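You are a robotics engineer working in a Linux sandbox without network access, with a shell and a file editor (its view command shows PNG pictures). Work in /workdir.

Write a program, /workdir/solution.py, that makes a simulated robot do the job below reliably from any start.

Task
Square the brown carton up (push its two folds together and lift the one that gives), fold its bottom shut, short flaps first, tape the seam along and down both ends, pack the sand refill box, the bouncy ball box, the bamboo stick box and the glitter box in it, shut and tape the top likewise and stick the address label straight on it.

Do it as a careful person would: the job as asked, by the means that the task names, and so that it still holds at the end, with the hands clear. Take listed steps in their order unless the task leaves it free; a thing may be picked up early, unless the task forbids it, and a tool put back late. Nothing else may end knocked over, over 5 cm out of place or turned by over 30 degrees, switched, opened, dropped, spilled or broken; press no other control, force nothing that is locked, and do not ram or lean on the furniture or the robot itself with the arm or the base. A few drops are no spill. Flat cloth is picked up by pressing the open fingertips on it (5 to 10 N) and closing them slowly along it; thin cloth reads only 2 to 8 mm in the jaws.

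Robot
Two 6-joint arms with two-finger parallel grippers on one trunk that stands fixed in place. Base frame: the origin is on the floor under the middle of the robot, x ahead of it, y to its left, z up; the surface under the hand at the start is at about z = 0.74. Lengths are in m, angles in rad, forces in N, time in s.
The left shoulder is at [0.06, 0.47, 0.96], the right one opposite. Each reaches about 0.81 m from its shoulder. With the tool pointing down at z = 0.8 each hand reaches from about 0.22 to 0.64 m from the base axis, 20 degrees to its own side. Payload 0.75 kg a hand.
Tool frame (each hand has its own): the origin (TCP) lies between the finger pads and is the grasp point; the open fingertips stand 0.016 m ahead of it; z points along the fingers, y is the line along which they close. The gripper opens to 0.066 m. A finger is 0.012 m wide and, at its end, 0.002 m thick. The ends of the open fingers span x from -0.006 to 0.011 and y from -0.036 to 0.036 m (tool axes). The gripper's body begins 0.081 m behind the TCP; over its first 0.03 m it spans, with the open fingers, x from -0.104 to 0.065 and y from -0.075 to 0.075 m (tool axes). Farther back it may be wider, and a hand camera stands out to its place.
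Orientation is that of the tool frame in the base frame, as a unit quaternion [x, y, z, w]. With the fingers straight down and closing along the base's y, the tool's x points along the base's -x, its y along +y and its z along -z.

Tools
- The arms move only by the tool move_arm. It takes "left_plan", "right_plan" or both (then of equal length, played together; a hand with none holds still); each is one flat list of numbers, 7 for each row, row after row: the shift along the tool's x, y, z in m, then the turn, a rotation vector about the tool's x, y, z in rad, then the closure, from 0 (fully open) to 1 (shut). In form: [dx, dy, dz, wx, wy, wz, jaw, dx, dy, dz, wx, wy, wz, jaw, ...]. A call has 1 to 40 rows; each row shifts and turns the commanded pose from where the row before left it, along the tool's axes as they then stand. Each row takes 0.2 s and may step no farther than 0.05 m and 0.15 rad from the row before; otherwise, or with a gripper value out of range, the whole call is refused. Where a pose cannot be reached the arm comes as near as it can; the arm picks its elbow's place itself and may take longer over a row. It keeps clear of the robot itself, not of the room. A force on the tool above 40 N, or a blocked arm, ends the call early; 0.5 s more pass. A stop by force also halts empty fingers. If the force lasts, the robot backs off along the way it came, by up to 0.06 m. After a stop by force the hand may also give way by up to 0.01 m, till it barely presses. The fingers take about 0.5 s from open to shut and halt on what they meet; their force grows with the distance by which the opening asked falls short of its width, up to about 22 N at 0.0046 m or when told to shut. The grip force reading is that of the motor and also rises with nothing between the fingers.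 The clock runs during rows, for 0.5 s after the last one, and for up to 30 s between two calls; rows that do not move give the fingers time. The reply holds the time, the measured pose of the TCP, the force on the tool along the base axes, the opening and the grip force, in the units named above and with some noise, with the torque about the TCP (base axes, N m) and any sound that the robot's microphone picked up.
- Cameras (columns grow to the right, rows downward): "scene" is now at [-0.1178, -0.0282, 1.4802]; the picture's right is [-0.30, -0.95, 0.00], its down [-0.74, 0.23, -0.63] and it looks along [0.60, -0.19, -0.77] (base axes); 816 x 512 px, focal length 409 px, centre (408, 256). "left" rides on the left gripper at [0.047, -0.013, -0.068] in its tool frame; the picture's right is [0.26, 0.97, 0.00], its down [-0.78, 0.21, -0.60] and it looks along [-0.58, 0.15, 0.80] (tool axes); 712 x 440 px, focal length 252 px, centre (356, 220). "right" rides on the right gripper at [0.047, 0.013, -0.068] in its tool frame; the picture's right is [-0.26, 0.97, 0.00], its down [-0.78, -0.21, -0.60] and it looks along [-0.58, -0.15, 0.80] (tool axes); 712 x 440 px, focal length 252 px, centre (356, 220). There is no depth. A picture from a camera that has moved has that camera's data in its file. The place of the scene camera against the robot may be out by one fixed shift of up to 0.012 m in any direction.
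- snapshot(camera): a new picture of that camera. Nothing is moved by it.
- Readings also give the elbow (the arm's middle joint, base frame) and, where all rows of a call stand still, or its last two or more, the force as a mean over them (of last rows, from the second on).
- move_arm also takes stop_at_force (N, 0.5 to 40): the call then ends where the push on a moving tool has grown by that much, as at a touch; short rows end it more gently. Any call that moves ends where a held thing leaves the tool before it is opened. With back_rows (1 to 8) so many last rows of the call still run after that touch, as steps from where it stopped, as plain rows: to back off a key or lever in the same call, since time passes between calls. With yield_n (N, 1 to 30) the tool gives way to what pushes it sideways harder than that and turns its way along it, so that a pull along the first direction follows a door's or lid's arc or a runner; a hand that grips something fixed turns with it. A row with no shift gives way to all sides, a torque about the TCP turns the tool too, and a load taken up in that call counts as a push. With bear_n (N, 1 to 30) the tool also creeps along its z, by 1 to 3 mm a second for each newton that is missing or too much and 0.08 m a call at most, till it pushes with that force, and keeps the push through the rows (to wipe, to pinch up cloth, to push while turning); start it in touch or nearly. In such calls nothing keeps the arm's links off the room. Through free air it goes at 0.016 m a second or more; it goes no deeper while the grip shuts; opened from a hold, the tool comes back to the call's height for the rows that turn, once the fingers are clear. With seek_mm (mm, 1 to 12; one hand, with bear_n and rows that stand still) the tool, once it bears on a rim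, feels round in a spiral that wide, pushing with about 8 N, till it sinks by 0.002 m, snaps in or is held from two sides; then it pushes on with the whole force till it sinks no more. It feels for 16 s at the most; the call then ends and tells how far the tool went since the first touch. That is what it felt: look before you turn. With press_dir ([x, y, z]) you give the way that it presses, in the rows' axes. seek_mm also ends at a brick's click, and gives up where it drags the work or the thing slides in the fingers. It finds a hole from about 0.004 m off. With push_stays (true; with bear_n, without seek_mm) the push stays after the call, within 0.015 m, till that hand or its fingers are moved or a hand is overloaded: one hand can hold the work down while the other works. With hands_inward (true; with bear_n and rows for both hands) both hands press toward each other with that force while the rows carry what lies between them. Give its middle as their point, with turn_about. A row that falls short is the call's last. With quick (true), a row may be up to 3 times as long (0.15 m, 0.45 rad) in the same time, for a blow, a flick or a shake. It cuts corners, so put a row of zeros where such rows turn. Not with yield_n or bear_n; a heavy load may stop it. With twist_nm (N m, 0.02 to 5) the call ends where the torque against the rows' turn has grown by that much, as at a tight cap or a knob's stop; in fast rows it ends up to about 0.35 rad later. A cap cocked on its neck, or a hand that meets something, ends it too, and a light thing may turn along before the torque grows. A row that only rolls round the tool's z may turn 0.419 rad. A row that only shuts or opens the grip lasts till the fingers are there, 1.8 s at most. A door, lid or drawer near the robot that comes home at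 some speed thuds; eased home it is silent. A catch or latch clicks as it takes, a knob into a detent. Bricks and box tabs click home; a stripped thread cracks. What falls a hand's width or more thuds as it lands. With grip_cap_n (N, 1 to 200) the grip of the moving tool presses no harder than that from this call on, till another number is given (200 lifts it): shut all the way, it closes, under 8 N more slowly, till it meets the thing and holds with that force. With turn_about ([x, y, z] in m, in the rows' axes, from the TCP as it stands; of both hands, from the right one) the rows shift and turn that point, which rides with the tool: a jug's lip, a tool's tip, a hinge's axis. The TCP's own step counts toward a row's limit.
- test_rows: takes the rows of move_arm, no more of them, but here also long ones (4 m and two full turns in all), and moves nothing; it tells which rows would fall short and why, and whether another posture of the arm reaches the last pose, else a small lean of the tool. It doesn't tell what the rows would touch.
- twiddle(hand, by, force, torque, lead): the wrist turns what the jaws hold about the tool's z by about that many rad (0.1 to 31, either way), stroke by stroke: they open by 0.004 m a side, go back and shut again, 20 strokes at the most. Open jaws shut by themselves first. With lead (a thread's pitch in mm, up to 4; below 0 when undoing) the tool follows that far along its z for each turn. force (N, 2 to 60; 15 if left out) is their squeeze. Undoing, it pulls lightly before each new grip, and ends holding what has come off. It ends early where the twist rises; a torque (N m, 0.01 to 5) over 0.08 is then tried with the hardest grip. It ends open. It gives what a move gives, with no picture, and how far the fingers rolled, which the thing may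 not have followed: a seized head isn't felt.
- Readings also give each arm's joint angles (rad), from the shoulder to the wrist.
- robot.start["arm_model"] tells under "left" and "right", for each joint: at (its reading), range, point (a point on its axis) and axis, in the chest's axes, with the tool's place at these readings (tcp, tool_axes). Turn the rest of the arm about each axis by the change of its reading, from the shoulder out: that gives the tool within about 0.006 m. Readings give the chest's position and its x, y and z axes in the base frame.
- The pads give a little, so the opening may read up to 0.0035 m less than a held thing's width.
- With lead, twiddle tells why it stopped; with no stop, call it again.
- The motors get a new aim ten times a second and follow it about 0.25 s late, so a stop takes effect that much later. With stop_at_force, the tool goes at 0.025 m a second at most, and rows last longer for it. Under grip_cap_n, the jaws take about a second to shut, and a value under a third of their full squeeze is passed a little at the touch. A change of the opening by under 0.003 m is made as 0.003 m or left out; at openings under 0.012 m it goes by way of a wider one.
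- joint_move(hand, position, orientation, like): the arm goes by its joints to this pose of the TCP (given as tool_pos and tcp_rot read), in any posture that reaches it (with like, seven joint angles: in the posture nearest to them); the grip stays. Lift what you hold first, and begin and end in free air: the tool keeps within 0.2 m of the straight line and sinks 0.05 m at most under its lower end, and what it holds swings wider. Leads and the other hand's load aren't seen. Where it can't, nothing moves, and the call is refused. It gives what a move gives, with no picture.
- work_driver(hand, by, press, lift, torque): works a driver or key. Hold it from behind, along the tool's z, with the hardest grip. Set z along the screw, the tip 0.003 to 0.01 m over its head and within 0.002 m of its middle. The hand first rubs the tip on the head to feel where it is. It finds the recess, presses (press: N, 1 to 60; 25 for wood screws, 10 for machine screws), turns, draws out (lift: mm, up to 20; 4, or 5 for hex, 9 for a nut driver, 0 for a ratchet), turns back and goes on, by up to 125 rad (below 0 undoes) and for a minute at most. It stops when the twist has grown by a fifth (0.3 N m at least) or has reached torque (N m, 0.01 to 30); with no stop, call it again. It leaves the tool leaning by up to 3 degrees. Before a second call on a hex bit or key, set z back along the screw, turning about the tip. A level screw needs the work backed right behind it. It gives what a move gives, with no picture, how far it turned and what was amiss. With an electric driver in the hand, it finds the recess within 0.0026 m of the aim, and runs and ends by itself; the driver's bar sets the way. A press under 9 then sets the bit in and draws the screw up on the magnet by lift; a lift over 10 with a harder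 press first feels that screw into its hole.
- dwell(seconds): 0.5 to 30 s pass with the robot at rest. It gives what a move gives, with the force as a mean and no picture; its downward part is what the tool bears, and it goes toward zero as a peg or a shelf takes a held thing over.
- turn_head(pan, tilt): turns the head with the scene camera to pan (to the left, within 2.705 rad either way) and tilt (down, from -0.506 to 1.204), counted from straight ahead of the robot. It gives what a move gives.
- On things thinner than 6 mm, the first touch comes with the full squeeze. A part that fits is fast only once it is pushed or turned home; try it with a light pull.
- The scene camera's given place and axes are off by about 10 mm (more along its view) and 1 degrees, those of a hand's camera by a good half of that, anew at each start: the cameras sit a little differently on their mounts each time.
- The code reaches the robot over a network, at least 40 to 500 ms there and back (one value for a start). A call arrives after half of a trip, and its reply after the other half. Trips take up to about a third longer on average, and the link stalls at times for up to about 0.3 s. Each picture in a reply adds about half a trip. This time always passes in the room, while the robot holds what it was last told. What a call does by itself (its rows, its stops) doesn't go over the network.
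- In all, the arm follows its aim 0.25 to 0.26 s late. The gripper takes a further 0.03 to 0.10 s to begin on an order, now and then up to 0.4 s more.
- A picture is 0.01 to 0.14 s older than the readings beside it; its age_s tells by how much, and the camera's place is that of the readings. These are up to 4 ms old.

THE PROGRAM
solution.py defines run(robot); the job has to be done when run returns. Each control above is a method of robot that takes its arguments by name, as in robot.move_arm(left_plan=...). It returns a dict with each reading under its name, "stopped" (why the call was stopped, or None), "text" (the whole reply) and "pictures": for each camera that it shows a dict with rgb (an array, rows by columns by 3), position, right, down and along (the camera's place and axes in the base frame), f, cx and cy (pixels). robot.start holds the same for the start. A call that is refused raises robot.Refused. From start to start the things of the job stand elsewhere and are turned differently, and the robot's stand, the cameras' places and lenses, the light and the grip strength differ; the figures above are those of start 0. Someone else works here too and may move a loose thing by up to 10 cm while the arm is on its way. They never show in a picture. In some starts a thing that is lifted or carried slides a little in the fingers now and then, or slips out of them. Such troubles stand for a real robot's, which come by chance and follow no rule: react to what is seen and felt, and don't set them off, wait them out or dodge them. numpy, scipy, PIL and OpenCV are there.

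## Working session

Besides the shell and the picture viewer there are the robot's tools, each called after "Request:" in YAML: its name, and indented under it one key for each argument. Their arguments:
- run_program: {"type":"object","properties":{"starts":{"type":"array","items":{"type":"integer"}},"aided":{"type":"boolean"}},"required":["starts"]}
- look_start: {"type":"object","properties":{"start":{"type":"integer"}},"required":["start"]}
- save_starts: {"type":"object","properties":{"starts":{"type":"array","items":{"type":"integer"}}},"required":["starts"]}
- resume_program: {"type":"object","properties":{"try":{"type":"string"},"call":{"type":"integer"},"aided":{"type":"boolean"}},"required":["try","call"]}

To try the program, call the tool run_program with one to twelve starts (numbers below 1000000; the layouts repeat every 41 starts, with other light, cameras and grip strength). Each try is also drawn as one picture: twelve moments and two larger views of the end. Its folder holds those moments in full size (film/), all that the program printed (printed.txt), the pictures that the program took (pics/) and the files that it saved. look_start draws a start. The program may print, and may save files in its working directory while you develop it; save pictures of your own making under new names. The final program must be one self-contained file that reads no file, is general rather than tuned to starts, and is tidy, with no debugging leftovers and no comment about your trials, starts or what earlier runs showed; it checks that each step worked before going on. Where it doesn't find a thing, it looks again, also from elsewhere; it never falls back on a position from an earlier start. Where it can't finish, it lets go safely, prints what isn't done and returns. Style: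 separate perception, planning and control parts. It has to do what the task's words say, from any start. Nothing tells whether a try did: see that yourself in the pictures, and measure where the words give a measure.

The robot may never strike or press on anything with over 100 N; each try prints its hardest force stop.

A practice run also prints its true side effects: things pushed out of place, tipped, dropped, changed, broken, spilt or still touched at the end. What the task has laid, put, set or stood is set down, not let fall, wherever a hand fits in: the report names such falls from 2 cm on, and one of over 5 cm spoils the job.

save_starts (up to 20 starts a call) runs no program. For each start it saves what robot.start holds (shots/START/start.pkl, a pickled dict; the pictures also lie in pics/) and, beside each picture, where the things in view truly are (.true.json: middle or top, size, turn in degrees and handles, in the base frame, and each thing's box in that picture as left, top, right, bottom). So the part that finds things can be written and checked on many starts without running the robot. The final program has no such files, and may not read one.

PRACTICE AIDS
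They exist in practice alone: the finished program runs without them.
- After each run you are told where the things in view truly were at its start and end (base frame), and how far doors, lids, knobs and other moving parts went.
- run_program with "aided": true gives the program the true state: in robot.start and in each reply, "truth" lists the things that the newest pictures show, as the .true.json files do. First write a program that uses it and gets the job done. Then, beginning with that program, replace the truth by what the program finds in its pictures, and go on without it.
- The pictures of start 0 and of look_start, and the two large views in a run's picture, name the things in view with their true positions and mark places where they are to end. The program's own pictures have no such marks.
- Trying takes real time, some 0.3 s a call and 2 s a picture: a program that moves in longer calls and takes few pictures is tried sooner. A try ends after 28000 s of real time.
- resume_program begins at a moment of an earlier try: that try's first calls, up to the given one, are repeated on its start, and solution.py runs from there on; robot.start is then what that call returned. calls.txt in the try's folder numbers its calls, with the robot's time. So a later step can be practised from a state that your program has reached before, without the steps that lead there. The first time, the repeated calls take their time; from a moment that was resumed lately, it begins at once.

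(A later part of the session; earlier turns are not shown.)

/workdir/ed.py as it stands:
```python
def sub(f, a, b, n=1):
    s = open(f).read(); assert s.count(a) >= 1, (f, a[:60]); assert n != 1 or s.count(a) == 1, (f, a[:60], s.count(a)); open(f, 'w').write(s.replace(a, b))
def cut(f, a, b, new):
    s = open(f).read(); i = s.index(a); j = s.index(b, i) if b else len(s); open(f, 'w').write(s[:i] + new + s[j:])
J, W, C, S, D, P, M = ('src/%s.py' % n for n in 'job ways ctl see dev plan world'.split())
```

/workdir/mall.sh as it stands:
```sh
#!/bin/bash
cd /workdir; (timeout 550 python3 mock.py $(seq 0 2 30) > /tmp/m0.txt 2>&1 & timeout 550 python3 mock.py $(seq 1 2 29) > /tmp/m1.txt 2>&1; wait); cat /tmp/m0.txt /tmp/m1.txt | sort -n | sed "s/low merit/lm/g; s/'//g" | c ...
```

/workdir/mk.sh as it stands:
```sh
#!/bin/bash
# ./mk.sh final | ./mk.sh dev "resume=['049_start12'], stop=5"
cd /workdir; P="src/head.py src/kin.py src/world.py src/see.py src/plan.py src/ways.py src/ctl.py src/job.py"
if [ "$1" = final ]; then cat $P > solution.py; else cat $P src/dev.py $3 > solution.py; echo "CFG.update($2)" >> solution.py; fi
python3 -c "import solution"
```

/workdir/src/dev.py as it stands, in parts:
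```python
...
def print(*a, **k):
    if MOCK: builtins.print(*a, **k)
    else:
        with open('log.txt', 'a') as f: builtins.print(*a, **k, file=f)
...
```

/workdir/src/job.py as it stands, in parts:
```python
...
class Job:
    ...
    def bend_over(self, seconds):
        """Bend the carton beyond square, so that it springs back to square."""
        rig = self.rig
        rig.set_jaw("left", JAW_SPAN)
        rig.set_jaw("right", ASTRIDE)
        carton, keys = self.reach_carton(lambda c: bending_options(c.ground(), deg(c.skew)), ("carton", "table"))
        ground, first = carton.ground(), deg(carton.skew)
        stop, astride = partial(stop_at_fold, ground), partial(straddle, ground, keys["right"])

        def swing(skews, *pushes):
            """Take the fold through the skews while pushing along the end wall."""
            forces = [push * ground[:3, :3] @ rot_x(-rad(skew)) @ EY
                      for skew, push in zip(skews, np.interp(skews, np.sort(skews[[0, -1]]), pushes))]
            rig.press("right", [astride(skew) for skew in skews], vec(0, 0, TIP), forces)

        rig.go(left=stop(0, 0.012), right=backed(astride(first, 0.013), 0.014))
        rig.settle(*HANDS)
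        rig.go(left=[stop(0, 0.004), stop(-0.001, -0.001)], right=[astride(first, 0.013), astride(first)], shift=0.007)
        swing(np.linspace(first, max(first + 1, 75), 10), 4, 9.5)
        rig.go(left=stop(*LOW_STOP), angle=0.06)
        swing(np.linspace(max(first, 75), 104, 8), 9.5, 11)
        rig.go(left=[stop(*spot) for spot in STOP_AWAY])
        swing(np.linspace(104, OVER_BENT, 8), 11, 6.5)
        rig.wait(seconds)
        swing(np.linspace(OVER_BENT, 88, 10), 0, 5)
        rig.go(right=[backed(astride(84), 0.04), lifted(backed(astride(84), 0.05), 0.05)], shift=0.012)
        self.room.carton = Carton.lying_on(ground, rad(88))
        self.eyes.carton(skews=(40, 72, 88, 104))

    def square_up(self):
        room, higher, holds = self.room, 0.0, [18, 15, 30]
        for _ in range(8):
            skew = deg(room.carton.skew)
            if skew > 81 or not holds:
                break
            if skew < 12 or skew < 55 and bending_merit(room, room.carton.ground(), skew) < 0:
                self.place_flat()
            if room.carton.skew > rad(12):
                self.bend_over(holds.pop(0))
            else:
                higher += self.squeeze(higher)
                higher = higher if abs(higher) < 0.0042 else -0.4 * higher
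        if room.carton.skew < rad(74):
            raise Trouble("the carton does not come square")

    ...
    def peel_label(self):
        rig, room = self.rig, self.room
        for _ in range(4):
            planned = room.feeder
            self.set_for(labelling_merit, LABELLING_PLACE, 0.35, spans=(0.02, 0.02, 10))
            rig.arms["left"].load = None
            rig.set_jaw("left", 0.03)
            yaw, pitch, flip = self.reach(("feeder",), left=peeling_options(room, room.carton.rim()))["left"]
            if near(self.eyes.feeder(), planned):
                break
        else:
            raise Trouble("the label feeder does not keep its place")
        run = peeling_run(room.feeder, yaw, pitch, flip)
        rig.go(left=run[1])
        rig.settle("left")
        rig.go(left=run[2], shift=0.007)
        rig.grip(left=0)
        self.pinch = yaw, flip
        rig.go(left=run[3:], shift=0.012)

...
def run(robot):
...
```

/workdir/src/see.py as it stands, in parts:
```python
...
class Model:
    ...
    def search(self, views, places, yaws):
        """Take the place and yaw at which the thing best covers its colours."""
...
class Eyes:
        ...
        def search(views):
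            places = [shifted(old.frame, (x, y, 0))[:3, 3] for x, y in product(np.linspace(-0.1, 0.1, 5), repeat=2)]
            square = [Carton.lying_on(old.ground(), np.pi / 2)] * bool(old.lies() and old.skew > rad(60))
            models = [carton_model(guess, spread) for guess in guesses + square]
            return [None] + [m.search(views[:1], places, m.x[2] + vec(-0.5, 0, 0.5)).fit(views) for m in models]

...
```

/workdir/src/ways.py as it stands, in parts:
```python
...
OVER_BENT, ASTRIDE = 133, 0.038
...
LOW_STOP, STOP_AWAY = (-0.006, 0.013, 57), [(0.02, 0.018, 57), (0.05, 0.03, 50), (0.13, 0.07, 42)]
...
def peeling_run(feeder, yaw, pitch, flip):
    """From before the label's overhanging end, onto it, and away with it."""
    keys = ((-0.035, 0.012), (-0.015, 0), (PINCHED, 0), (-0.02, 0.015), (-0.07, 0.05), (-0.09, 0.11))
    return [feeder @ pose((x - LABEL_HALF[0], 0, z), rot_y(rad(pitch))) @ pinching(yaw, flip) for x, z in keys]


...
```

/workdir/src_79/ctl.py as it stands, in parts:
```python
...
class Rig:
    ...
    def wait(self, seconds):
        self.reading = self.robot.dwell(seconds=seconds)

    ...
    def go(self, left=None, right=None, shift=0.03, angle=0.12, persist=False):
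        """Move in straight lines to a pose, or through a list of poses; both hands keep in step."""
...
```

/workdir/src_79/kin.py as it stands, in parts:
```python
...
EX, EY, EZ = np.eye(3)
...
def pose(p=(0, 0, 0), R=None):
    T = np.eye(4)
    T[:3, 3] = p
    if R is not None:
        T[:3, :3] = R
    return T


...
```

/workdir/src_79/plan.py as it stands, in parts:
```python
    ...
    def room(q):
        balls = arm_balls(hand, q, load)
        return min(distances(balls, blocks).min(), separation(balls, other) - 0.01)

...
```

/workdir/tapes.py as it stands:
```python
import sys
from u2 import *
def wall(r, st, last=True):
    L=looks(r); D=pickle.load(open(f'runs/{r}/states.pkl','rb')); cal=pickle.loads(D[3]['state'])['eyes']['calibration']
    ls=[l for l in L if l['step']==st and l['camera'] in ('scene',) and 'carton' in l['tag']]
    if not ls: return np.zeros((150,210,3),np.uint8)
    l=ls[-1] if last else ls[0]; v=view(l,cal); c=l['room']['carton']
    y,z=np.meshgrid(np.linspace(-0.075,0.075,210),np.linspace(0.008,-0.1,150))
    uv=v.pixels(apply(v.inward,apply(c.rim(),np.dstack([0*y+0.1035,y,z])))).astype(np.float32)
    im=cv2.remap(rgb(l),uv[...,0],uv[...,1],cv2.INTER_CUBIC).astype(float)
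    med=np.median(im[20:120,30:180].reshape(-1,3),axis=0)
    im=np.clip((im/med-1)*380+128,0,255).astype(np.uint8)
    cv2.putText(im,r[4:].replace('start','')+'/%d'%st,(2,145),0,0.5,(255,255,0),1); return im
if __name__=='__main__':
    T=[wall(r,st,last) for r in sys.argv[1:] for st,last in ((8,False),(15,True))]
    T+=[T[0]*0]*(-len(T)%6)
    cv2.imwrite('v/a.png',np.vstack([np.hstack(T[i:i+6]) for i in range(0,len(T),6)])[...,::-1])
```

View /workdir/v/a.png

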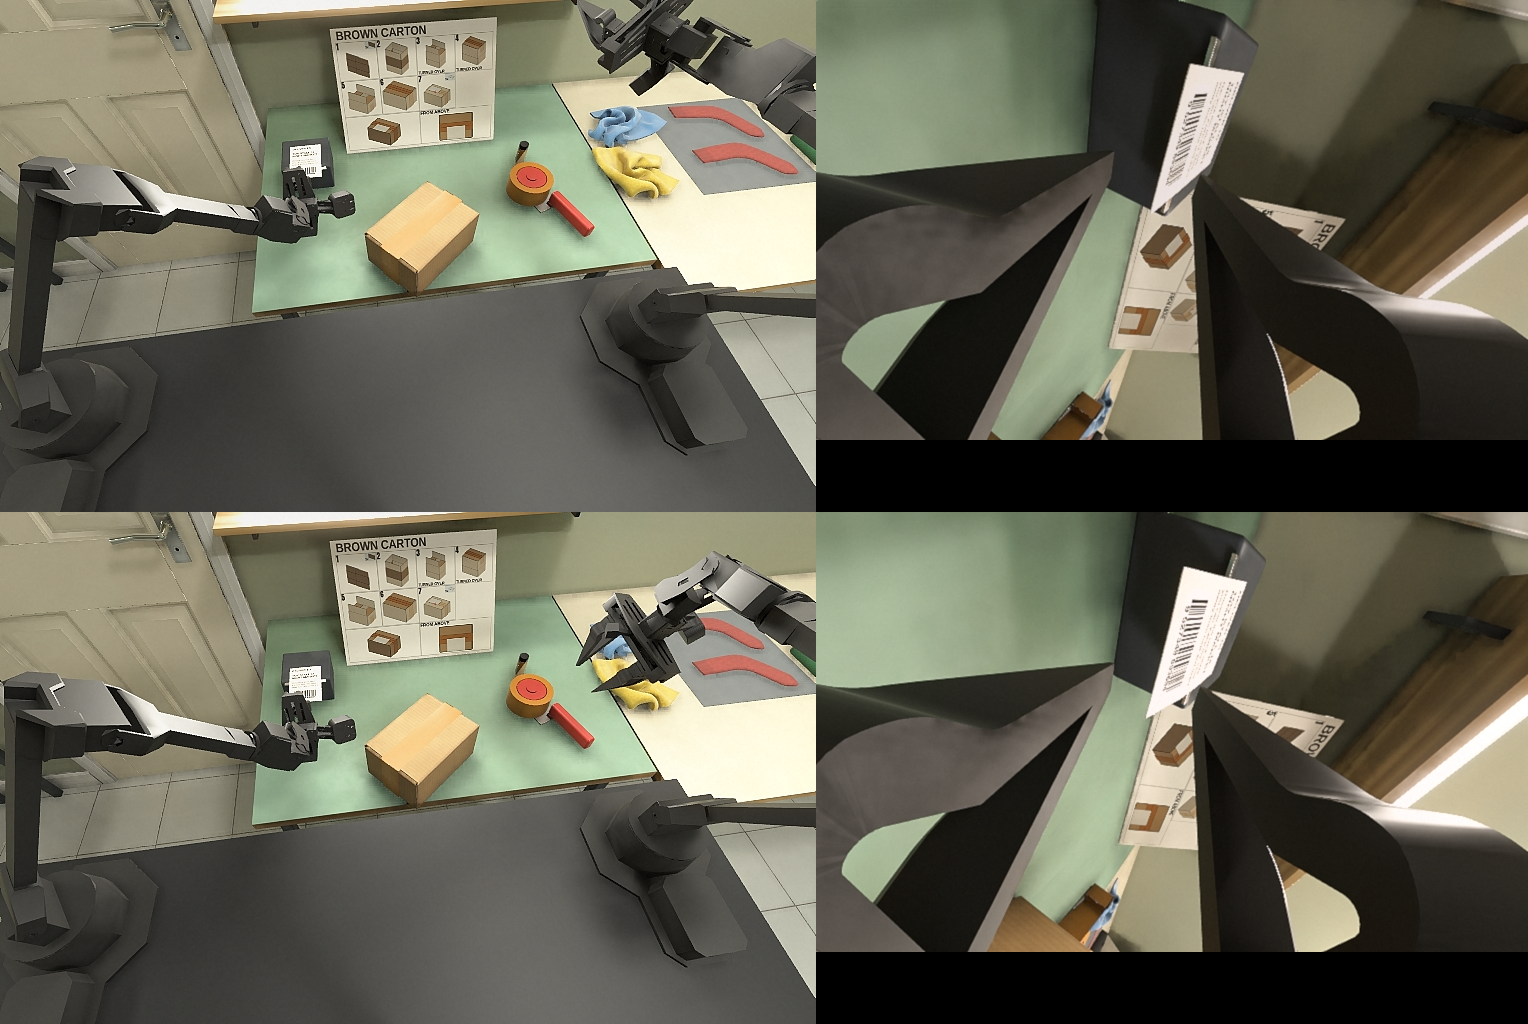

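View /workdir/runs/081_start38/film.png

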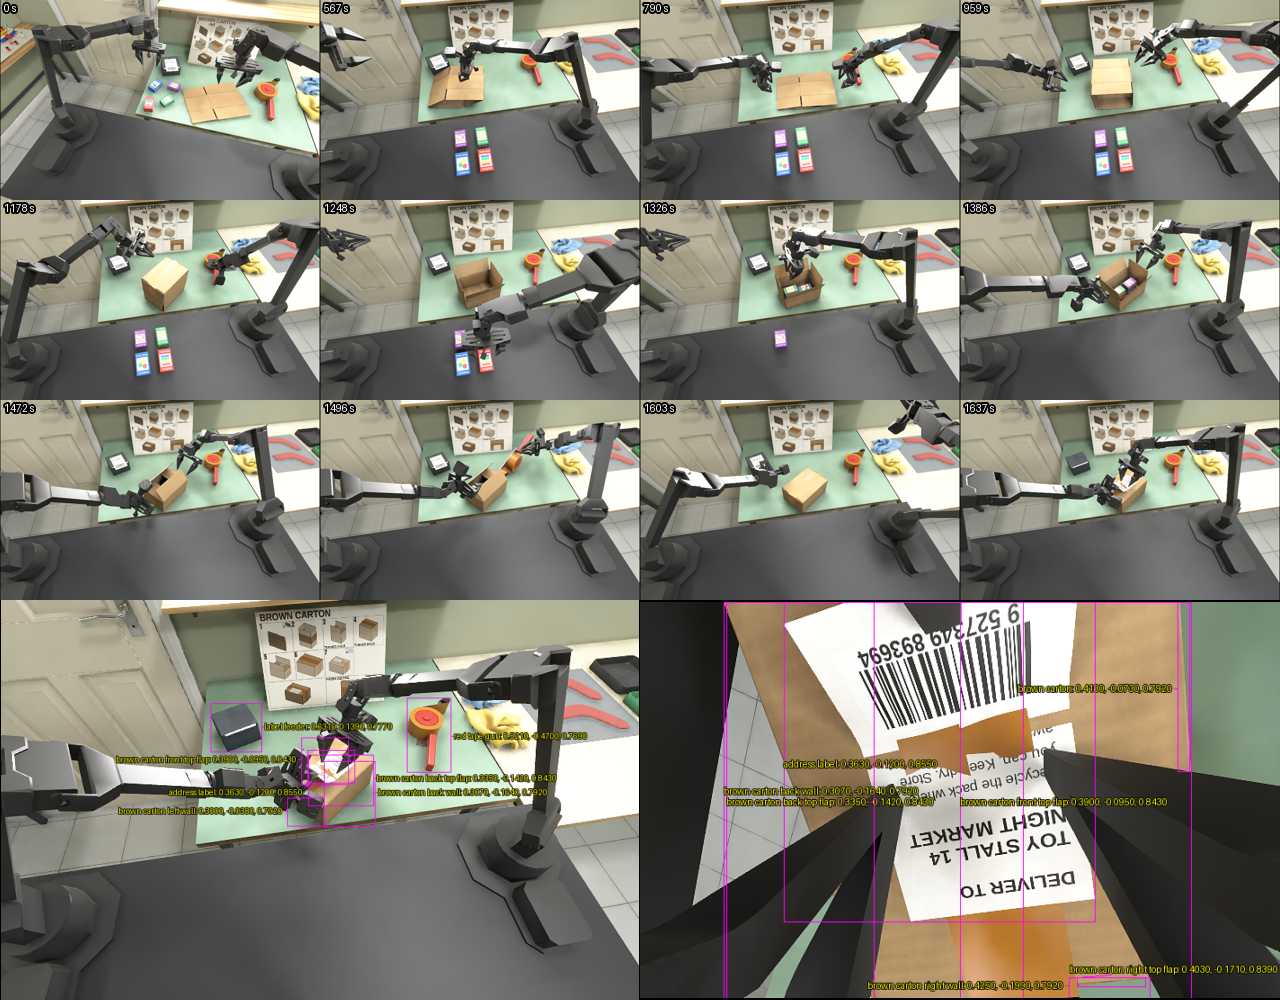

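```bash
cd /workdir; python3 - <<'E'
import re
for n in (31,32,33,34,35,36,37,38,39,40,61,62):
    calls=[l.split() for l in open(f'runs/081_start{n}/calls.txt') if l[0].isdigit()]
    log=open(f'runs/081_start{n}/log.txt').read()
    sec=log[log.index('## 2 '):log.index('## 3 ')]
    stops={float(m[1]):m[2] for m in re.finditer(r't([\d.]+) STOP stopped in row (\d+)',sec)}
    looks=[(float(m[1]),m[2],m[3]) for m in re.finditer(r't(\d+) slr .*at\[\d+ (-?\d+) .* th(\d+)',sec)]
    t0=float(re.search(r't(\d+) call',sec)[1]); t1=looks[-1][0]
    for i,c in enumerate(calls):
        if c[3]=='dwell' and t0<float(c[1])<t1 and float(c[1])-float(calls[i-1][1])>10:
            s=''
            for j in range(i-11,i+1):
                t=float(calls[j][1]); st=[v for k,v in stops.items() if abs(k-t)<0.11]
                s+=' %s%.1f%s'%(calls[j][3][0],t-float(calls[j-1][1]),'*'+st[0] if st else '')
            b=[l for l in looks if l[0]<float(c[1])][-1]; a=[l for l in looks if l[0]>float(c[1])][0]
            print(n,s,b[1:],a[1:])
E
grep -n "ASTRIDE\|bend_over" src_79/*.py | head; sed -n '/def bend_over/,/def square_up/p' src_78/job.py
```

```text
31  m1.2 m1.0 m1.5 m3.2 m2.1 m2.2 m2.2*5 j0.8 j0.8 m1.0 m2.2 d18.5 ('-124', '25') ('62', '30')
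31  m0.8 m0.8 m1.6 m3.1 m2.1 m2.5 m1.8 m1.7*4 j0.8 j0.8 m1.8 d15.5 ('-119', '24') ('53', '31')
31  m0.8 m0.8 m1.4 m2.6 m2.1 m2.2 m1.4*2 j0.8 j0.9 m1.8 m2.2 d30.6 ('-117', '27') ('-64', '92')
32  m1.0 m0.9 m1.6 m2.8 m1.7 m3.0 m2.0 m2.7*7 j1.0 j1.0 m1.4 d18.8 ('-133', '26') ('-88', '93')
33  m0.8 m0.8 m1.7 m2.6 m2.1 m2.8*8 j0.9 j0.8 m1.2 m1.8 m2.2 d18.6 ('-137', '26') ('-84', '93')
34  m1.6 m1.0 m1.8 m3.3 m2.3 m3.3*8 j1.0 j1.1 m1.4 m2.1 m2.4 d18.8 ('-138', '26') ('-96', '93')
35  m0.9 m0.8 m1.4 m3.2 m1.6 m2.3 m1.0*2 j0.9 j0.9 m2.0 m2.2 d18.7 ('-140', '27') ('-87', '92')
36  m1.0 m0.9 m1.8 m3.2 m2.3 m2.4 m2.0 m2.6*7 j1.0 j1.0 m1.3 d18.8 ('-169', '27') ('-123', '92')
37  m1.3 m1.1 m1.7 m3.5 m2.4 m3.1 m2.1 m3.2*8 j1.3 j1.1 m1.4 d18.9 ('-124', '27') ('-76', '92')
38  m1.0 m0.9 m1.6 m3.2 m2.3 m2.4 m2.3*5 j1.0 j0.9 m1.4 m2.4 d18.7 ('-134', '27') ('51', '30')
38  m1.0 m1.0 m1.8 m3.2 m2.3 m2.4 m1.9 m1.9*4 j0.9 j1.0 m2.0 d15.7 ('-117', '25') ('72', '39')
38  m1.0 m1.0 m1.5 m2.8 m2.2 m2.4 m2.4*5 j1.0 j0.9 m1.4 m2.4 d30.7 ('-106', '27') ('83', '31')
38  m1.6 m3.2 m2.3 m2.4 m2.4*6 j0.9 j1.0 m1.6 m2.9*8 j1.0 j1.0 d18.7 ('-105', '26') ('40', '34')
38  m1.0 m0.9 m1.8 m3.4 m2.2 m2.4 m2.4*6 j0.9 j1.0 m1.4 m2.3 d15.8 ('-116', '26') ('68', '30')
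38  m1.0 m0.9 m1.6 m3.3 m2.3 m2.3 m2.4*5 j1.0 j0.9 m1.2 m2.4 d30.7 ('-110', '26') ('79', '32')
38  m1.0 m1.0 m1.5 m3.3 m1.8 m2.4 m2.3*6 j1.0 j1.0 m1.3 m2.4 d18.7 ('-109', '27') ('79', '33')
38  m1.2 m1.0 m1.7 m2.8 m2.3 m2.3 m2.0 m2.2*5 j1.0 j1.0 m2.2 d15.7 ('-104', '27') ('-52', '92')
39  m0.9 m0.9 m1.7 m2.9 m1.7 m2.3 m2.6*5 j0.9 j0.9 m1.1 m2.3 d18.7 ('-134', '26') ('53', '29')
39  m1.0 m0.9 m1.6 m3.2 m1.9 m2.5 m1.9 m1.9*4 j0.9 j0.9 m1.9 d15.7 ('-114', '25') ('80', '39')
39  m1.6 m0.8 m1.5 m2.7 m2.2 m2.5 m1.0*1 j0.9 j1.0 m2.3 m2.2 d30.7 ('-108', '27') ('-57', '92')
40  m1.0 m0.9 m1.7 m2.7 m1.7 m2.3 m1.5*1 j0.9 j1.0 m2.1 m2.3 d18.7 ('-135', '25') ('-83', '91')
61  m1.2 m1.0 m1.6 m2.7 m1.6 m2.8*8 j0.9 j0.9 m1.2 m1.8 m2.3 d18.6 ('-127', '26') ('-80', '92')
62  m0.8 m0.8 m1.6 m3.1 m1.6 m2.2 m1.7 m2.8*8 j0.8 j0.8 m0.9 d18.6 ('-133', '25') ('-87', '92')
src_79/job.py:258:    def bend_over(self, seconds):
src_79/job.py:262:        rig.set_jaw("right", ASTRIDE)
src_79/job.py:297:            self.bend_over(seconds)
src_79/ways.py:8:OVER_BENT, ASTRIDE = 133, 0.03
src_79/ways.py:149:    depth = ASTRIDE * np.sin(rad(tilt)) - BOARD
src_79/ways.py:151:    return ground @ at(lower + ASTRIDE / 2 * rot_x(rad(tilt)) @ EY, leaning(-EY, tilt, flip * EX))
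    def bend_over(self, seconds):
        """Bend the carton beyond square, so that it springs back to square."""
        rig = self.rig
        rig.set_jaw("left", JAW_SPAN)
        rig.set_jaw("right", ASTRIDE)
        carton, keys = self.reach_carton(lambda c: bending_options(c.ground(), deg(c.skew)), ("carton", "table"))
        ground, first = carton.ground(), deg(carton.skew)
        stop, astride = partial(stop_at_fold, ground), partial(straddle, ground, keys["right"])

        def swing(skews, *pushes):
            """Take the fold through the skews while pushing along the end wall."""
            forces = [push * ground[:3, :3] @ rot_x(-rad(skew)) @ EY
                      for skew, push in zip(skews, np.interp(skews, np.sort(skews[[0, -1]]), pushes))]
            rig.press("right", [astride(skew) for skew in skews], vec(0, 0, TIP), forces)

        rig.go(left=stop(0, 0.012), right=backed(astride(first), 0.012))
        rig.settle(*HANDS)
        rig.go(left=stop(-0.001, -0.001), right=astride(first), shift=0.006)
        swing(np.linspace(first, 60, 8), 4, 9)
        swing(np.linspace(60, 93, 8), 9, 10)
        rig.go(left=[stop(0.02, 0.015), stop(0.05, 0.03), stop(0.13, 0.07)])
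        swing(np.linspace(93, OVER_BENT, 10), 10, 7)
        rig.wait(seconds)
        swing(np.linspace(OVER_BENT, 88, 10), 0, 5)
        rig.go(right=backed(astride(84), 0.04), shift=0.012)
        self.room.carton = Carton.lying_on(ground, rad(88))
        self.eyes.carton(skews=(40, 72, 88, 104))

    def square_up(self):
```

```bash
cd /workdir; cp -r src src_81; sed -n 10,56p src/job.py; cat > e_.py <<'E'
from ed import *
sub(J,'''    def bend_over(self, seconds):
        """Bend the carton beyond square, so that it springs back to square."""
''','''    def bend_over(self, seconds, firmly):
        """Bend the carton beyond square, so that it springs back to square.

        The left hand is a stop until the creases have slackened; then the right one pins the carton to the table alone.
        """
''')
sub(J,'''        swing(np.linspace(max(first, 75), 104, 8), 9.5, 11)
        rig.go(left=[stop(*spot) for spot in STOP_AWAY])
        swing(np.linspace(104, OVER_BENT, 8), 11, 6.5)
        rig.wait(seconds)
''','''        swing(np.linspace(max(first, 75), 104, 8), 9.5, firmly)
        rig.wait(seconds)
        rig.go(left=[stop(*spot) for spot in STOP_AWAY])
        swing(np.linspace(104, OVER_BENT, 8), firmly, 0.55 * firmly)
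        rig.wait(max(seconds, 18))
''')
sub(J,"room, higher, holds = self.room, 0.0, [18, 15, 30]","room, higher, holds = self.room, 0.0, [(14, 14.5), (28, 18), (30, 12)]")
sub(J,"self.bend_over(holds.pop(0))","self.bend_over(*holds.pop(0))")
sub(J,'''        run = peeling_run(room.feeder, yaw, pitch, flip)
        rig.go(left=run[1])
''','''        run = peeling_run(room.feeder @ pose(self.deeper * EX), yaw, pitch, flip)
        self.deeper += 0.007  # should this pinch miss, the next one reaches farther
        rig.go(left=run[1])
''')
E
python3 e_.py; grep -n "self.pinch" src/job.py; python3 tapes.py 081_start31 081_start32 081_start33 081_start34 081_start35 081_start36 081_start37 081_start38 081_start39 081_start40 081_start61 081_start62
```

```text
class Job:
    def __init__(self, robot):
        self.rig, self.room = Rig(robot), Room()
        self.eyes, self.troubles = Eyes(robot, self.rig, self.room), (Trouble, robot.Refused)
        self.gun_home, self.gun_away, self.gun_grip = None, False, None
        self.floors, self.pinch = {1: 0.0, -1: 0.0}, None

    def steps(self):
        def shutting(end):
            return [(f"fold the {end}'s short flaps", self.fold_short_flaps), (f"fold the {end}'s long flaps", self.fold_long_flaps),
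                    (f"tape the {end}", self.tape), ("put the tape gun back", self.return_gun)]

        return [("look round", self.look_round), ("make room", self.park_boxes), ("square the carton up", self.square_up),
                ("stand the carton up", self.stand_up), *shutting("bottom"), ("turn the carton over", self.turn_over),
                ("spread the top flaps", self.spread_flaps), ("pack the boxes", self.pack), *shutting("top"),
                ("stick the label on", self.label), ("take the hands away", self.stand_back)]

    def attempt(self, step):
        """Do a step, afresh if it goes wrong. Returns why it could not be done, or None."""
        failure = None
        for _ in range(4):
            try:
                return step()
            except self.troubles as why:
                failure = why
            self.let_go()
        return failure

    def let_go(self):
        """Put the gun back, free the hands and look at the things anew."""
        rig = self.rig
        with suppress(*self.troubles):
            if self.gun_grip is not None:
                self.put_gun_back()
        for hand in HANDS:
            with suppress(*self.troubles):
                if rig.arms[hand].load is None:
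                    rig.grip(**{hand: max(rig.opening(hand), 0.03)})
                    rig.go(**{hand: lifted(backed(rig.aim(hand), 0.04), 0.02)}, shift=0.015)
        with suppress(*self.troubles):
            self.stand_back()
            self.eyes.everything()

    # moving up to the work

    def stand_back(self):
        self.rig.travel(self.room.blocks(), **{hand: aside(self.rig.arms[hand].aim) for hand in HANDS})
15:        self.floors, self.pinch = {1: 0.0, -1: 0.0}, None
579:        self.pinch = yaw, flip
607:        fresh = self.pinch is None or self.eyes.label_waits()
610:        yaw, flip = self.pinch
```

View /workdir/v/a.png

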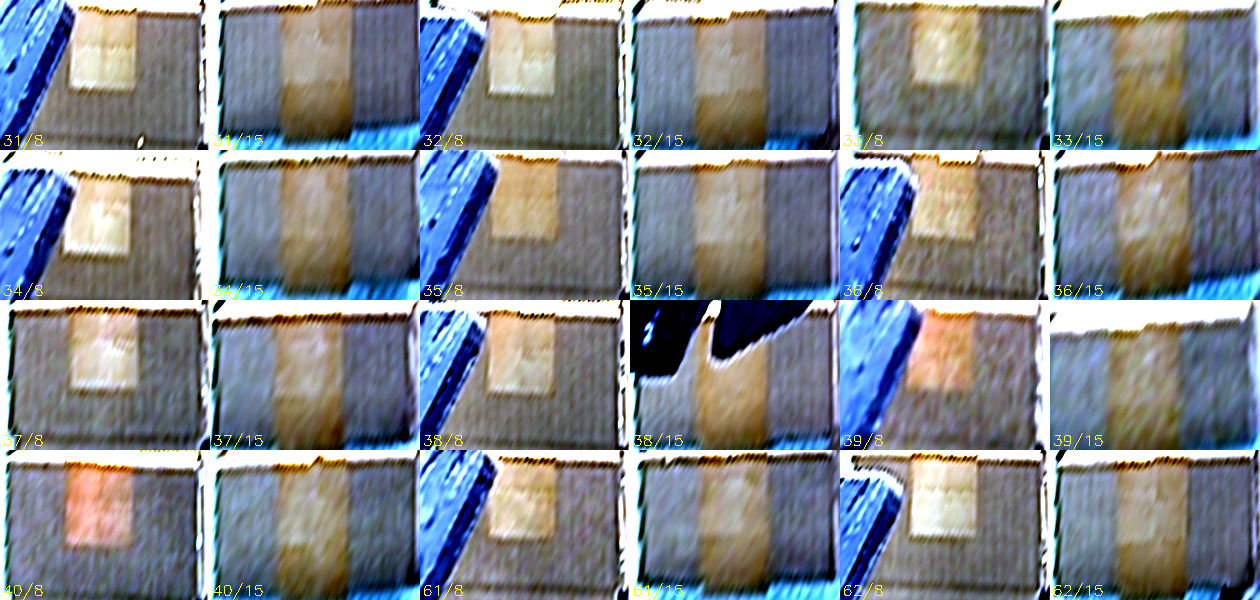

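```bash
cd /workdir; cat > e_.py <<'E'
from ed import *
sub(J,"self.floors, self.pinch = {1: 0.0, -1: 0.0}, None","self.floors, self.pinch, self.deeper = {1: 0.0, -1: 0.0}, None, 0.0")
E
python3 e_.py; ./mk.sh dev "truth=True"; timeout 200 ./mall.sh 2>&1 | tail -8; ./mk.sh final; python3 -c "import solution; print('ok')"; python3 -m pyflakes solution.py 2>&1 | head; wc solution.py; grep -n -i -E "open\(|pickle|print\(|debug|truth|start [0-9]|trial|earlier|TODO" solution.py | cut -c1-160; head -24 solution.py; tail -22 solution.py
```

```text
23 t 838 1:lm {right: 0.35}
24 t 830 
25 t 820 
26 t 828 6:lm {left: 0.44} | 13:lm {left: 0.31}
27 t 825 
28 t 849 0:!! UNREACHABLE left call 1 row 0 [ 0.353 -0.004 0.996] [-0. 0. -1.]
29 t 827 
30 t 842 
ok
python3.13: No module named pyflakes
  2628  14961 124978 solution.py
2622:    todo = job.steps()
2623:    for i, (name, step) in enumerate(todo):
2626:            print(f"Stopped, because {failure}. Not done: {', '.join(name for name, _ in todo[i:])}.")
2628:    print("The carton is packed, taped and labelled.")
"""Erects, tapes, packs, shuts and labels a carton with two arms.

Parts: geometry and kinematics, a model of the things, perception, planning, control, and the job itself.
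Lengths are in m, forces in N; angles are in rad, except those of flaps, leans and the gun's pitch (degrees).
"""
import re
from contextlib import suppress
from functools import partial
from itertools import product

import cv2
import numpy as np
from scipy.spatial.transform import Rotation


class Trouble(Exception):
    """A step cannot be done as planned."""


# ---------------------------------------------------------------- geometry

EX, EY, EZ = np.eye(3)
rad, deg = np.radians, np.degrees

        least = np.interp(self.rig.reading["right_grasp_force"], (21, 29), (12, 9.5))  # the gun gives way in a weak grip
        for push in (least, least + 3):
            self.onto_last_wall(push)
            rips = sum(self.roll((ON_WALL, z, 62, -push, 0), step=0.005) for z in np.linspace(self.key[1], self.end, 4)[1:])
            if rips and self.where()[2] < self.end + 0.012:
                return
            self.roll((ON_WALL, self.end, 62, -2, 0), (ON_WALL, -0.011, 62, -2, 0), step=0.01)
        self.whole = False

    def tear_off(self):
        self.roll((0.13, self.key[1], 45, 0, 0), (0.14, self.key[1], 32, 0, 0), (0.16, 0, 30, 0, 0), (0.17, 0.08, 30, 0, 0), step=0.012)


def run(robot):
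    job = Job(robot)
    todo = job.steps()
    for i, (name, step) in enumerate(todo):
        failure = job.attempt(step)
        if failure:
            print(f"Stopped, because {failure}. Not done: {', '.join(name for name, _ in todo[i:])}.")
            return
    print("The carton is packed, taped and labelled.")
```

Request:
run_program:
  starts: [77,79,72,80,125,170,215,260,305,350,395,440]

```text
start 77: the program ran to its end; ended at 1081 s after 643 calls; force stops 0; side effects: none; picture: runs/082_start77/film.png
truly, at the start (base frame, m): brown carton middle [0.389, -0.117, 0.742], turned -99.0 degrees; sand refill box middle [0.339, 0.168, 0.758], turned 37.0 degrees; brown carton inside top [0.345, -0.11, 0.813], turned -99.0 degrees; bouncy ball box middle [0.485, 0.182, 0.757], turned -74.0 degrees; bamboo stick box middle [0.347, 0.059, 0.755], turned -18.0 degrees; glitter box middle [0.459, 0.07, 0.756], turned 168.0 degrees; address label middle [0.668, 0.11, 0.815], turned -81.0 degrees; brown carton left bottom flap middle [0.313, -0.075, 0.748], turned to 0.0 degrees (shut 90.0, open 0.0); brown carton front bottom flap middle [0.304, -0.104, 0.742], turned to 0.0 degrees (shut 90.0, open 0.0); brown carton left wall middle [0.394, -0.088, 0.748], turned to 2.0 degrees (shut 90.0, open 0.0); brown carton back bottom flap middle [0.282, -0.242, 0.751], turned to 0.0 degrees (shut 90.0, open 0.0); brown carton back wall middle [0.367, -0.256, 0.751], turned to 178.0 degrees (shut 90.0, open 0.0); brown carton left top flap middle [0.475, -0.101, 0.748], turned to 0.0 degrees (shut 90.0, open 0.0); brown carton front top flap middle [0.474, -0.131, 0.742], turned to 0.0 degrees (shut 90.0, open 0.0); brown carton back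 top flap middle [0.452, -0.269, 0.751], turned to 0.0 degrees (shut 90.0, open 0.0)
truly, at the end (base frame, m): address label middle [0.373, -0.12, 0.845], turned -142.0 degrees; brown carton right top flap middle [0.417, -0.169, 0.839], turned to 90.0 degrees (shut 90.0, open 0.0); brown carton back top flap middle [0.349, -0.142, 0.843], turned to 90.2 degrees (shut 90.0, open 0.0); brown carton back wall middle [0.321, -0.164, 0.792], turned to 91.7 degrees (shut 90.0, open 0.0); brown carton right wall middle [0.44, -0.195, 0.792], turned to 88.3 degrees (shut 90.0, open 0.0); red tape gun middle [0.524, -0.464, 0.769], turned 13.0 degrees; brown carton front top flap middle [0.402, -0.092, 0.843], turned to 90.3 degrees (shut 90.0, open 0.0); brown carton left top flap middle [0.334, -0.065, 0.839], turned to 90.0 degrees (shut 90.0, open 0.0); brown carton left wall middle [0.31, -0.039, 0.792], turned to 88.3 degrees (shut 90.0, open 0.0)
truly, parts that move: brown carton left bottom flap turns from 90 (shut) to 0 (open) degrees: 0 at the start, 0 to 125.1 on the way, 89.7 at the end; brown carton front bottom flap turns from 90 (shut) to 0 (open) degrees: 0 at the start, -4.2 to 90.3 on the way, 90 at the end; brown carton left wall turns from 90 (shut) to 0 (open) degrees: 2 at the start, 2 to 135 on the way, 88.3 at the end; brown carton back bottom flap turns from 90 (shut) to 0 (open) degrees: 0 at the start, -1.8 to 90.4 on the way, 90 at the end; brown carton back wall turns from 90 (shut) to 0 (open) degrees: 178 at the start, 45 to 178 on the way, 91.7 at the end; brown carton left top flap turns from 90 (shut) to 0 (open) degrees: 0 at the start, -0.4 to 107.8 on the way, 90 at the end; brown carton front top flap turns from 90 (shut) to 0 (open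) degrees: 0 at the start, -52.9 to 90.4 on the way, 90.3 at the end; brown carton back top flap turns from 90 (shut) to 0 (open) degrees: 0 at the start, -41.1 to 90.3 on the way, 90.2 at the end
The carton is packed, taped and labelled.

start 79: the program ran to its end; ended at 1115 s after 594 calls; force stops 0; side effects: none; picture: runs/082_start79/film.png
truly, at the start (base frame, m): brown carton middle [0.407, -0.103, 0.742], turned -67.0 degrees; sand refill box middle [0.315, 0.196, 0.758], turned 99.0 degrees; brown carton inside top [0.366, -0.121, 0.813], turned -67.0 degrees; bouncy ball box middle [0.458, 0.198, 0.757], turned 64.0 degrees; bamboo stick box middle [0.363, 0.102, 0.755], turned 48.0 degrees; glitter box middle [0.479, 0.084, 0.756], turned 170.0 degrees; address label middle [0.606, 0.13, 0.815], turned -70.0 degrees; brown carton left bottom flap middle [0.319, -0.108, 0.748], turned to 0.0 degrees (shut 90.0, open 0.0); brown carton front bottom flap middle [0.327, -0.137, 0.742], turned to 0.0 degrees (shut 90.0, open 0.0); brown carton left wall middle [0.395, -0.076, 0.748], turned to 2.0 degrees (shut 90.0, open 0.0); brown carton back bottom flap middle [0.382, -0.266, 0.751], turned to 0.0 degrees (shut 90.0, open 0.0); brown carton back wall middle [0.461, -0.232, 0.751], turned to 178.0 degrees (shut 90.0, open 0.0); brown carton left top flap middle [0.471, -0.043, 0.748], turned to 0.0 degrees (shut 90.0, open 0.0); brown carton front top flap middle [0.486, -0.069, 0.742], turned to 0.0 degrees (shut 90.0, open 0.0); brown carton back top flap middle [0.541, -0.198, 0.751], turned to 0.0 degrees (shut 90.0, open 0.0); label feeder middle [0.631, 0.139, 0.777], turned -70.0 degrees
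truly, at the end (base frame, m): address label middle [0.364, -0.121, 0.845], turned -143.0 degrees; brown carton right top flap middle [0.405, -0.171, 0.839], turned to 90.0 degrees (shut 90.0, open 0.0); brown carton back top flap middle [0.336, -0.142, 0.843], turned to 90.2 degrees (shut 90.0, open 0.0); brown carton back wall middle [0.308, -0.165, 0.792], turned to 90.4 degrees (shut 90.0, open 0.0); brown carton right wall middle [0.428, -0.199, 0.792], turned to 89.6 degrees (shut 90.0, open 0.0); brown carton front top flap middle [0.392, -0.096, 0.843], turned to 90.3 degrees (shut 90.0, open 0.0); red tape gun middle [0.519, -0.473, 0.769], turned -23.0 degrees; brown carton left top flap middle [0.322, -0.068, 0.839], turned to 90.0 degrees (shut 90.0, open 0.0); brown carton left wall middle [0.3, -0.04, 0.792], turned to 89.6 degrees (shut 90.0, open 0.0)
truly, parts that move: brown carton left bottom flap turns from 90 (shut) to 0 (open) degrees: 0 at the start, 0 to 124.8 on the way, 89.7 at the end; brown carton front bottom flap turns from 90 (shut) to 0 (open) degrees: 0 at the start, -2.9 to 90.4 on the way, 89.9 at the end; brown carton left wall turns from 90 (shut) to 0 (open) degrees: 2 at the start, 2 to 135 on the way, 89.6 at the end; brown carton back bottom flap turns from 90 (shut) to 0 (open) degrees: 0 at the start, -0.2 to 90.4 on the way, 89.9 at the end; brown carton back wall turns from 90 (shut) to 0 (open) degrees: 178 at the start, 45 to 178 on the way, 90.4 at the end; brown carton left top flap turns from 90 (shut) to 0 (open) degrees: 0 at the start, -0.5 to 106.6 on the way, 90 at the end; brown carton front top flap turns from 90 (shut) to 0 (open) degrees: 0 at the start, -53.5 to 90.4 on the way, 90.3 at the end; brown carton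 back top flap turns from 90 (shut) to 0 (open) degrees: 0 at the start, -36 to 90.3 on the way, 90.2 at the end
The carton is packed, taped and labelled.

start 72: the program ran to its end; ended at 1106 s after 643 calls; force stops 0; side effects: none; picture: runs/082_start72/film.png
truly, at the start (base frame, m): brown carton middle [0.41, -0.109, 0.742], turned -104.0 degrees; sand refill box middle [0.319, 0.175, 0.758], turned 155.0 degrees; brown carton inside top [0.367, -0.098, 0.813], turned -104.0 degrees; bouncy ball box middle [0.453, 0.183, 0.757], turned 141.0 degrees; bamboo stick box middle [0.34, 0.058, 0.755], turned -104.0 degrees; glitter box middle [0.446, 0.063, 0.756], turned -111.0 degrees; address label middle [0.597, 0.139, 0.815], turned -106.0 degrees; brown carton left bottom flap middle [0.338, -0.06, 0.748], turned to 0.0 degrees (shut 90.0, open 0.0); brown carton front bottom flap middle [0.326, -0.088, 0.742], turned to 0.0 degrees (shut 90.0, open 0.0); brown carton back bottom flap middle [0.292, -0.224, 0.751], turned to 0.0 degrees (shut 90.0, open 0.0); brown carton left wall middle [0.418, -0.08, 0.748], turned to 2.0 degrees (shut 90.0, open 0.0); brown carton back wall middle [0.376, -0.245, 0.751], turned to 178.0 degrees (shut 90.0, open 0.0); label feeder middle [0.622, 0.132, 0.777], turned -106.0 degrees; brown carton left top flap middle [0.498, -0.1, 0.748], turned to 0.0 degrees (shut 90.0, open 0.0); brown carton front top flap middle [0.494, -0.13, 0.742], turned to 0.0 degrees (shut 90.0, open 0.0); brown carton back top flap middle [0.46, -0.266, 0.751], turned to 0.0 degrees (shut 90.0, open 0.0)
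truly, at the end (base frame, m): address label middle [0.37, -0.109, 0.845], turned -144.0 degrees; brown carton right top flap middle [0.408, -0.164, 0.839], turned to 90.0 degrees (shut 90.0, open 0.0); brown carton back top flap middle [0.342, -0.134, 0.843], turned to 90.2 degrees (shut 90.0, open 0.0); brown carton right wall middle [0.43, -0.192, 0.792], turned to 87.7 degrees (shut 90.0, open 0.0); brown carton back wall middle [0.313, -0.156, 0.792], turned to 92.3 degrees (shut 90.0, open 0.0); red tape gun middle [0.496, -0.409, 0.769], turned 30.0 degrees; brown carton front top flap middle [0.396, -0.086, 0.843], turned to 90.3 degrees (shut 90.0, open 0.0); brown carton left top flap middle [0.33, -0.057, 0.839], turned to 90.0 degrees (shut 90.0, open 0.0); brown carton left wall middle [0.307, -0.029, 0.792], turned to 87.7 degrees (shut 90.0, open 0.0)
truly, parts that move: brown carton left bottom flap turns from 90 (shut) to 0 (open) degrees: 0 at the start, 0 to 116.8 on the way, 89.7 at the end; brown carton front bottom flap turns from 90 (shut) to 0 (open) degrees: 0 at the start, -9.6 to 90.3 on the way, 90 at the end; brown carton back bottom flap turns from 90 (shut) to 0 (open) degrees: 0 at the start, -2 to 90.4 on the way, 90 at the end; brown carton left wall turns from 90 (shut) to 0 (open) degrees: 2 at the start, 2 to 135 on the way, 87.7 at the end; brown carton back wall turns from 90 (shut) to 0 (open) degrees: 178 at the start, 45 to 178 on the way, 92.3 at the end; brown carton left top flap turns from 90 (shut) to 0 (open) degrees: 0 at the start, 0 to 103.3 on the way, 90 at the end; brown carton front top flap turns from 90 (shut) to 0 (open) degrees: 0 at the start, -53.9 to 90.4 on the way, 90.3 at the end; brown carton back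 top flap turns from 90 (shut) to 0 (open) degrees: 0 at the start, -45.4 to 90.3 on the way, 90.2 at the end
Stopped, because the label does not lie straight on the carton. Not done: stick the label on, take the hands away.

start 80: the program ran to its end; ended at 1061 s after 638 calls; force stops 0; side effects: none; picture: runs/082_start80/film.png
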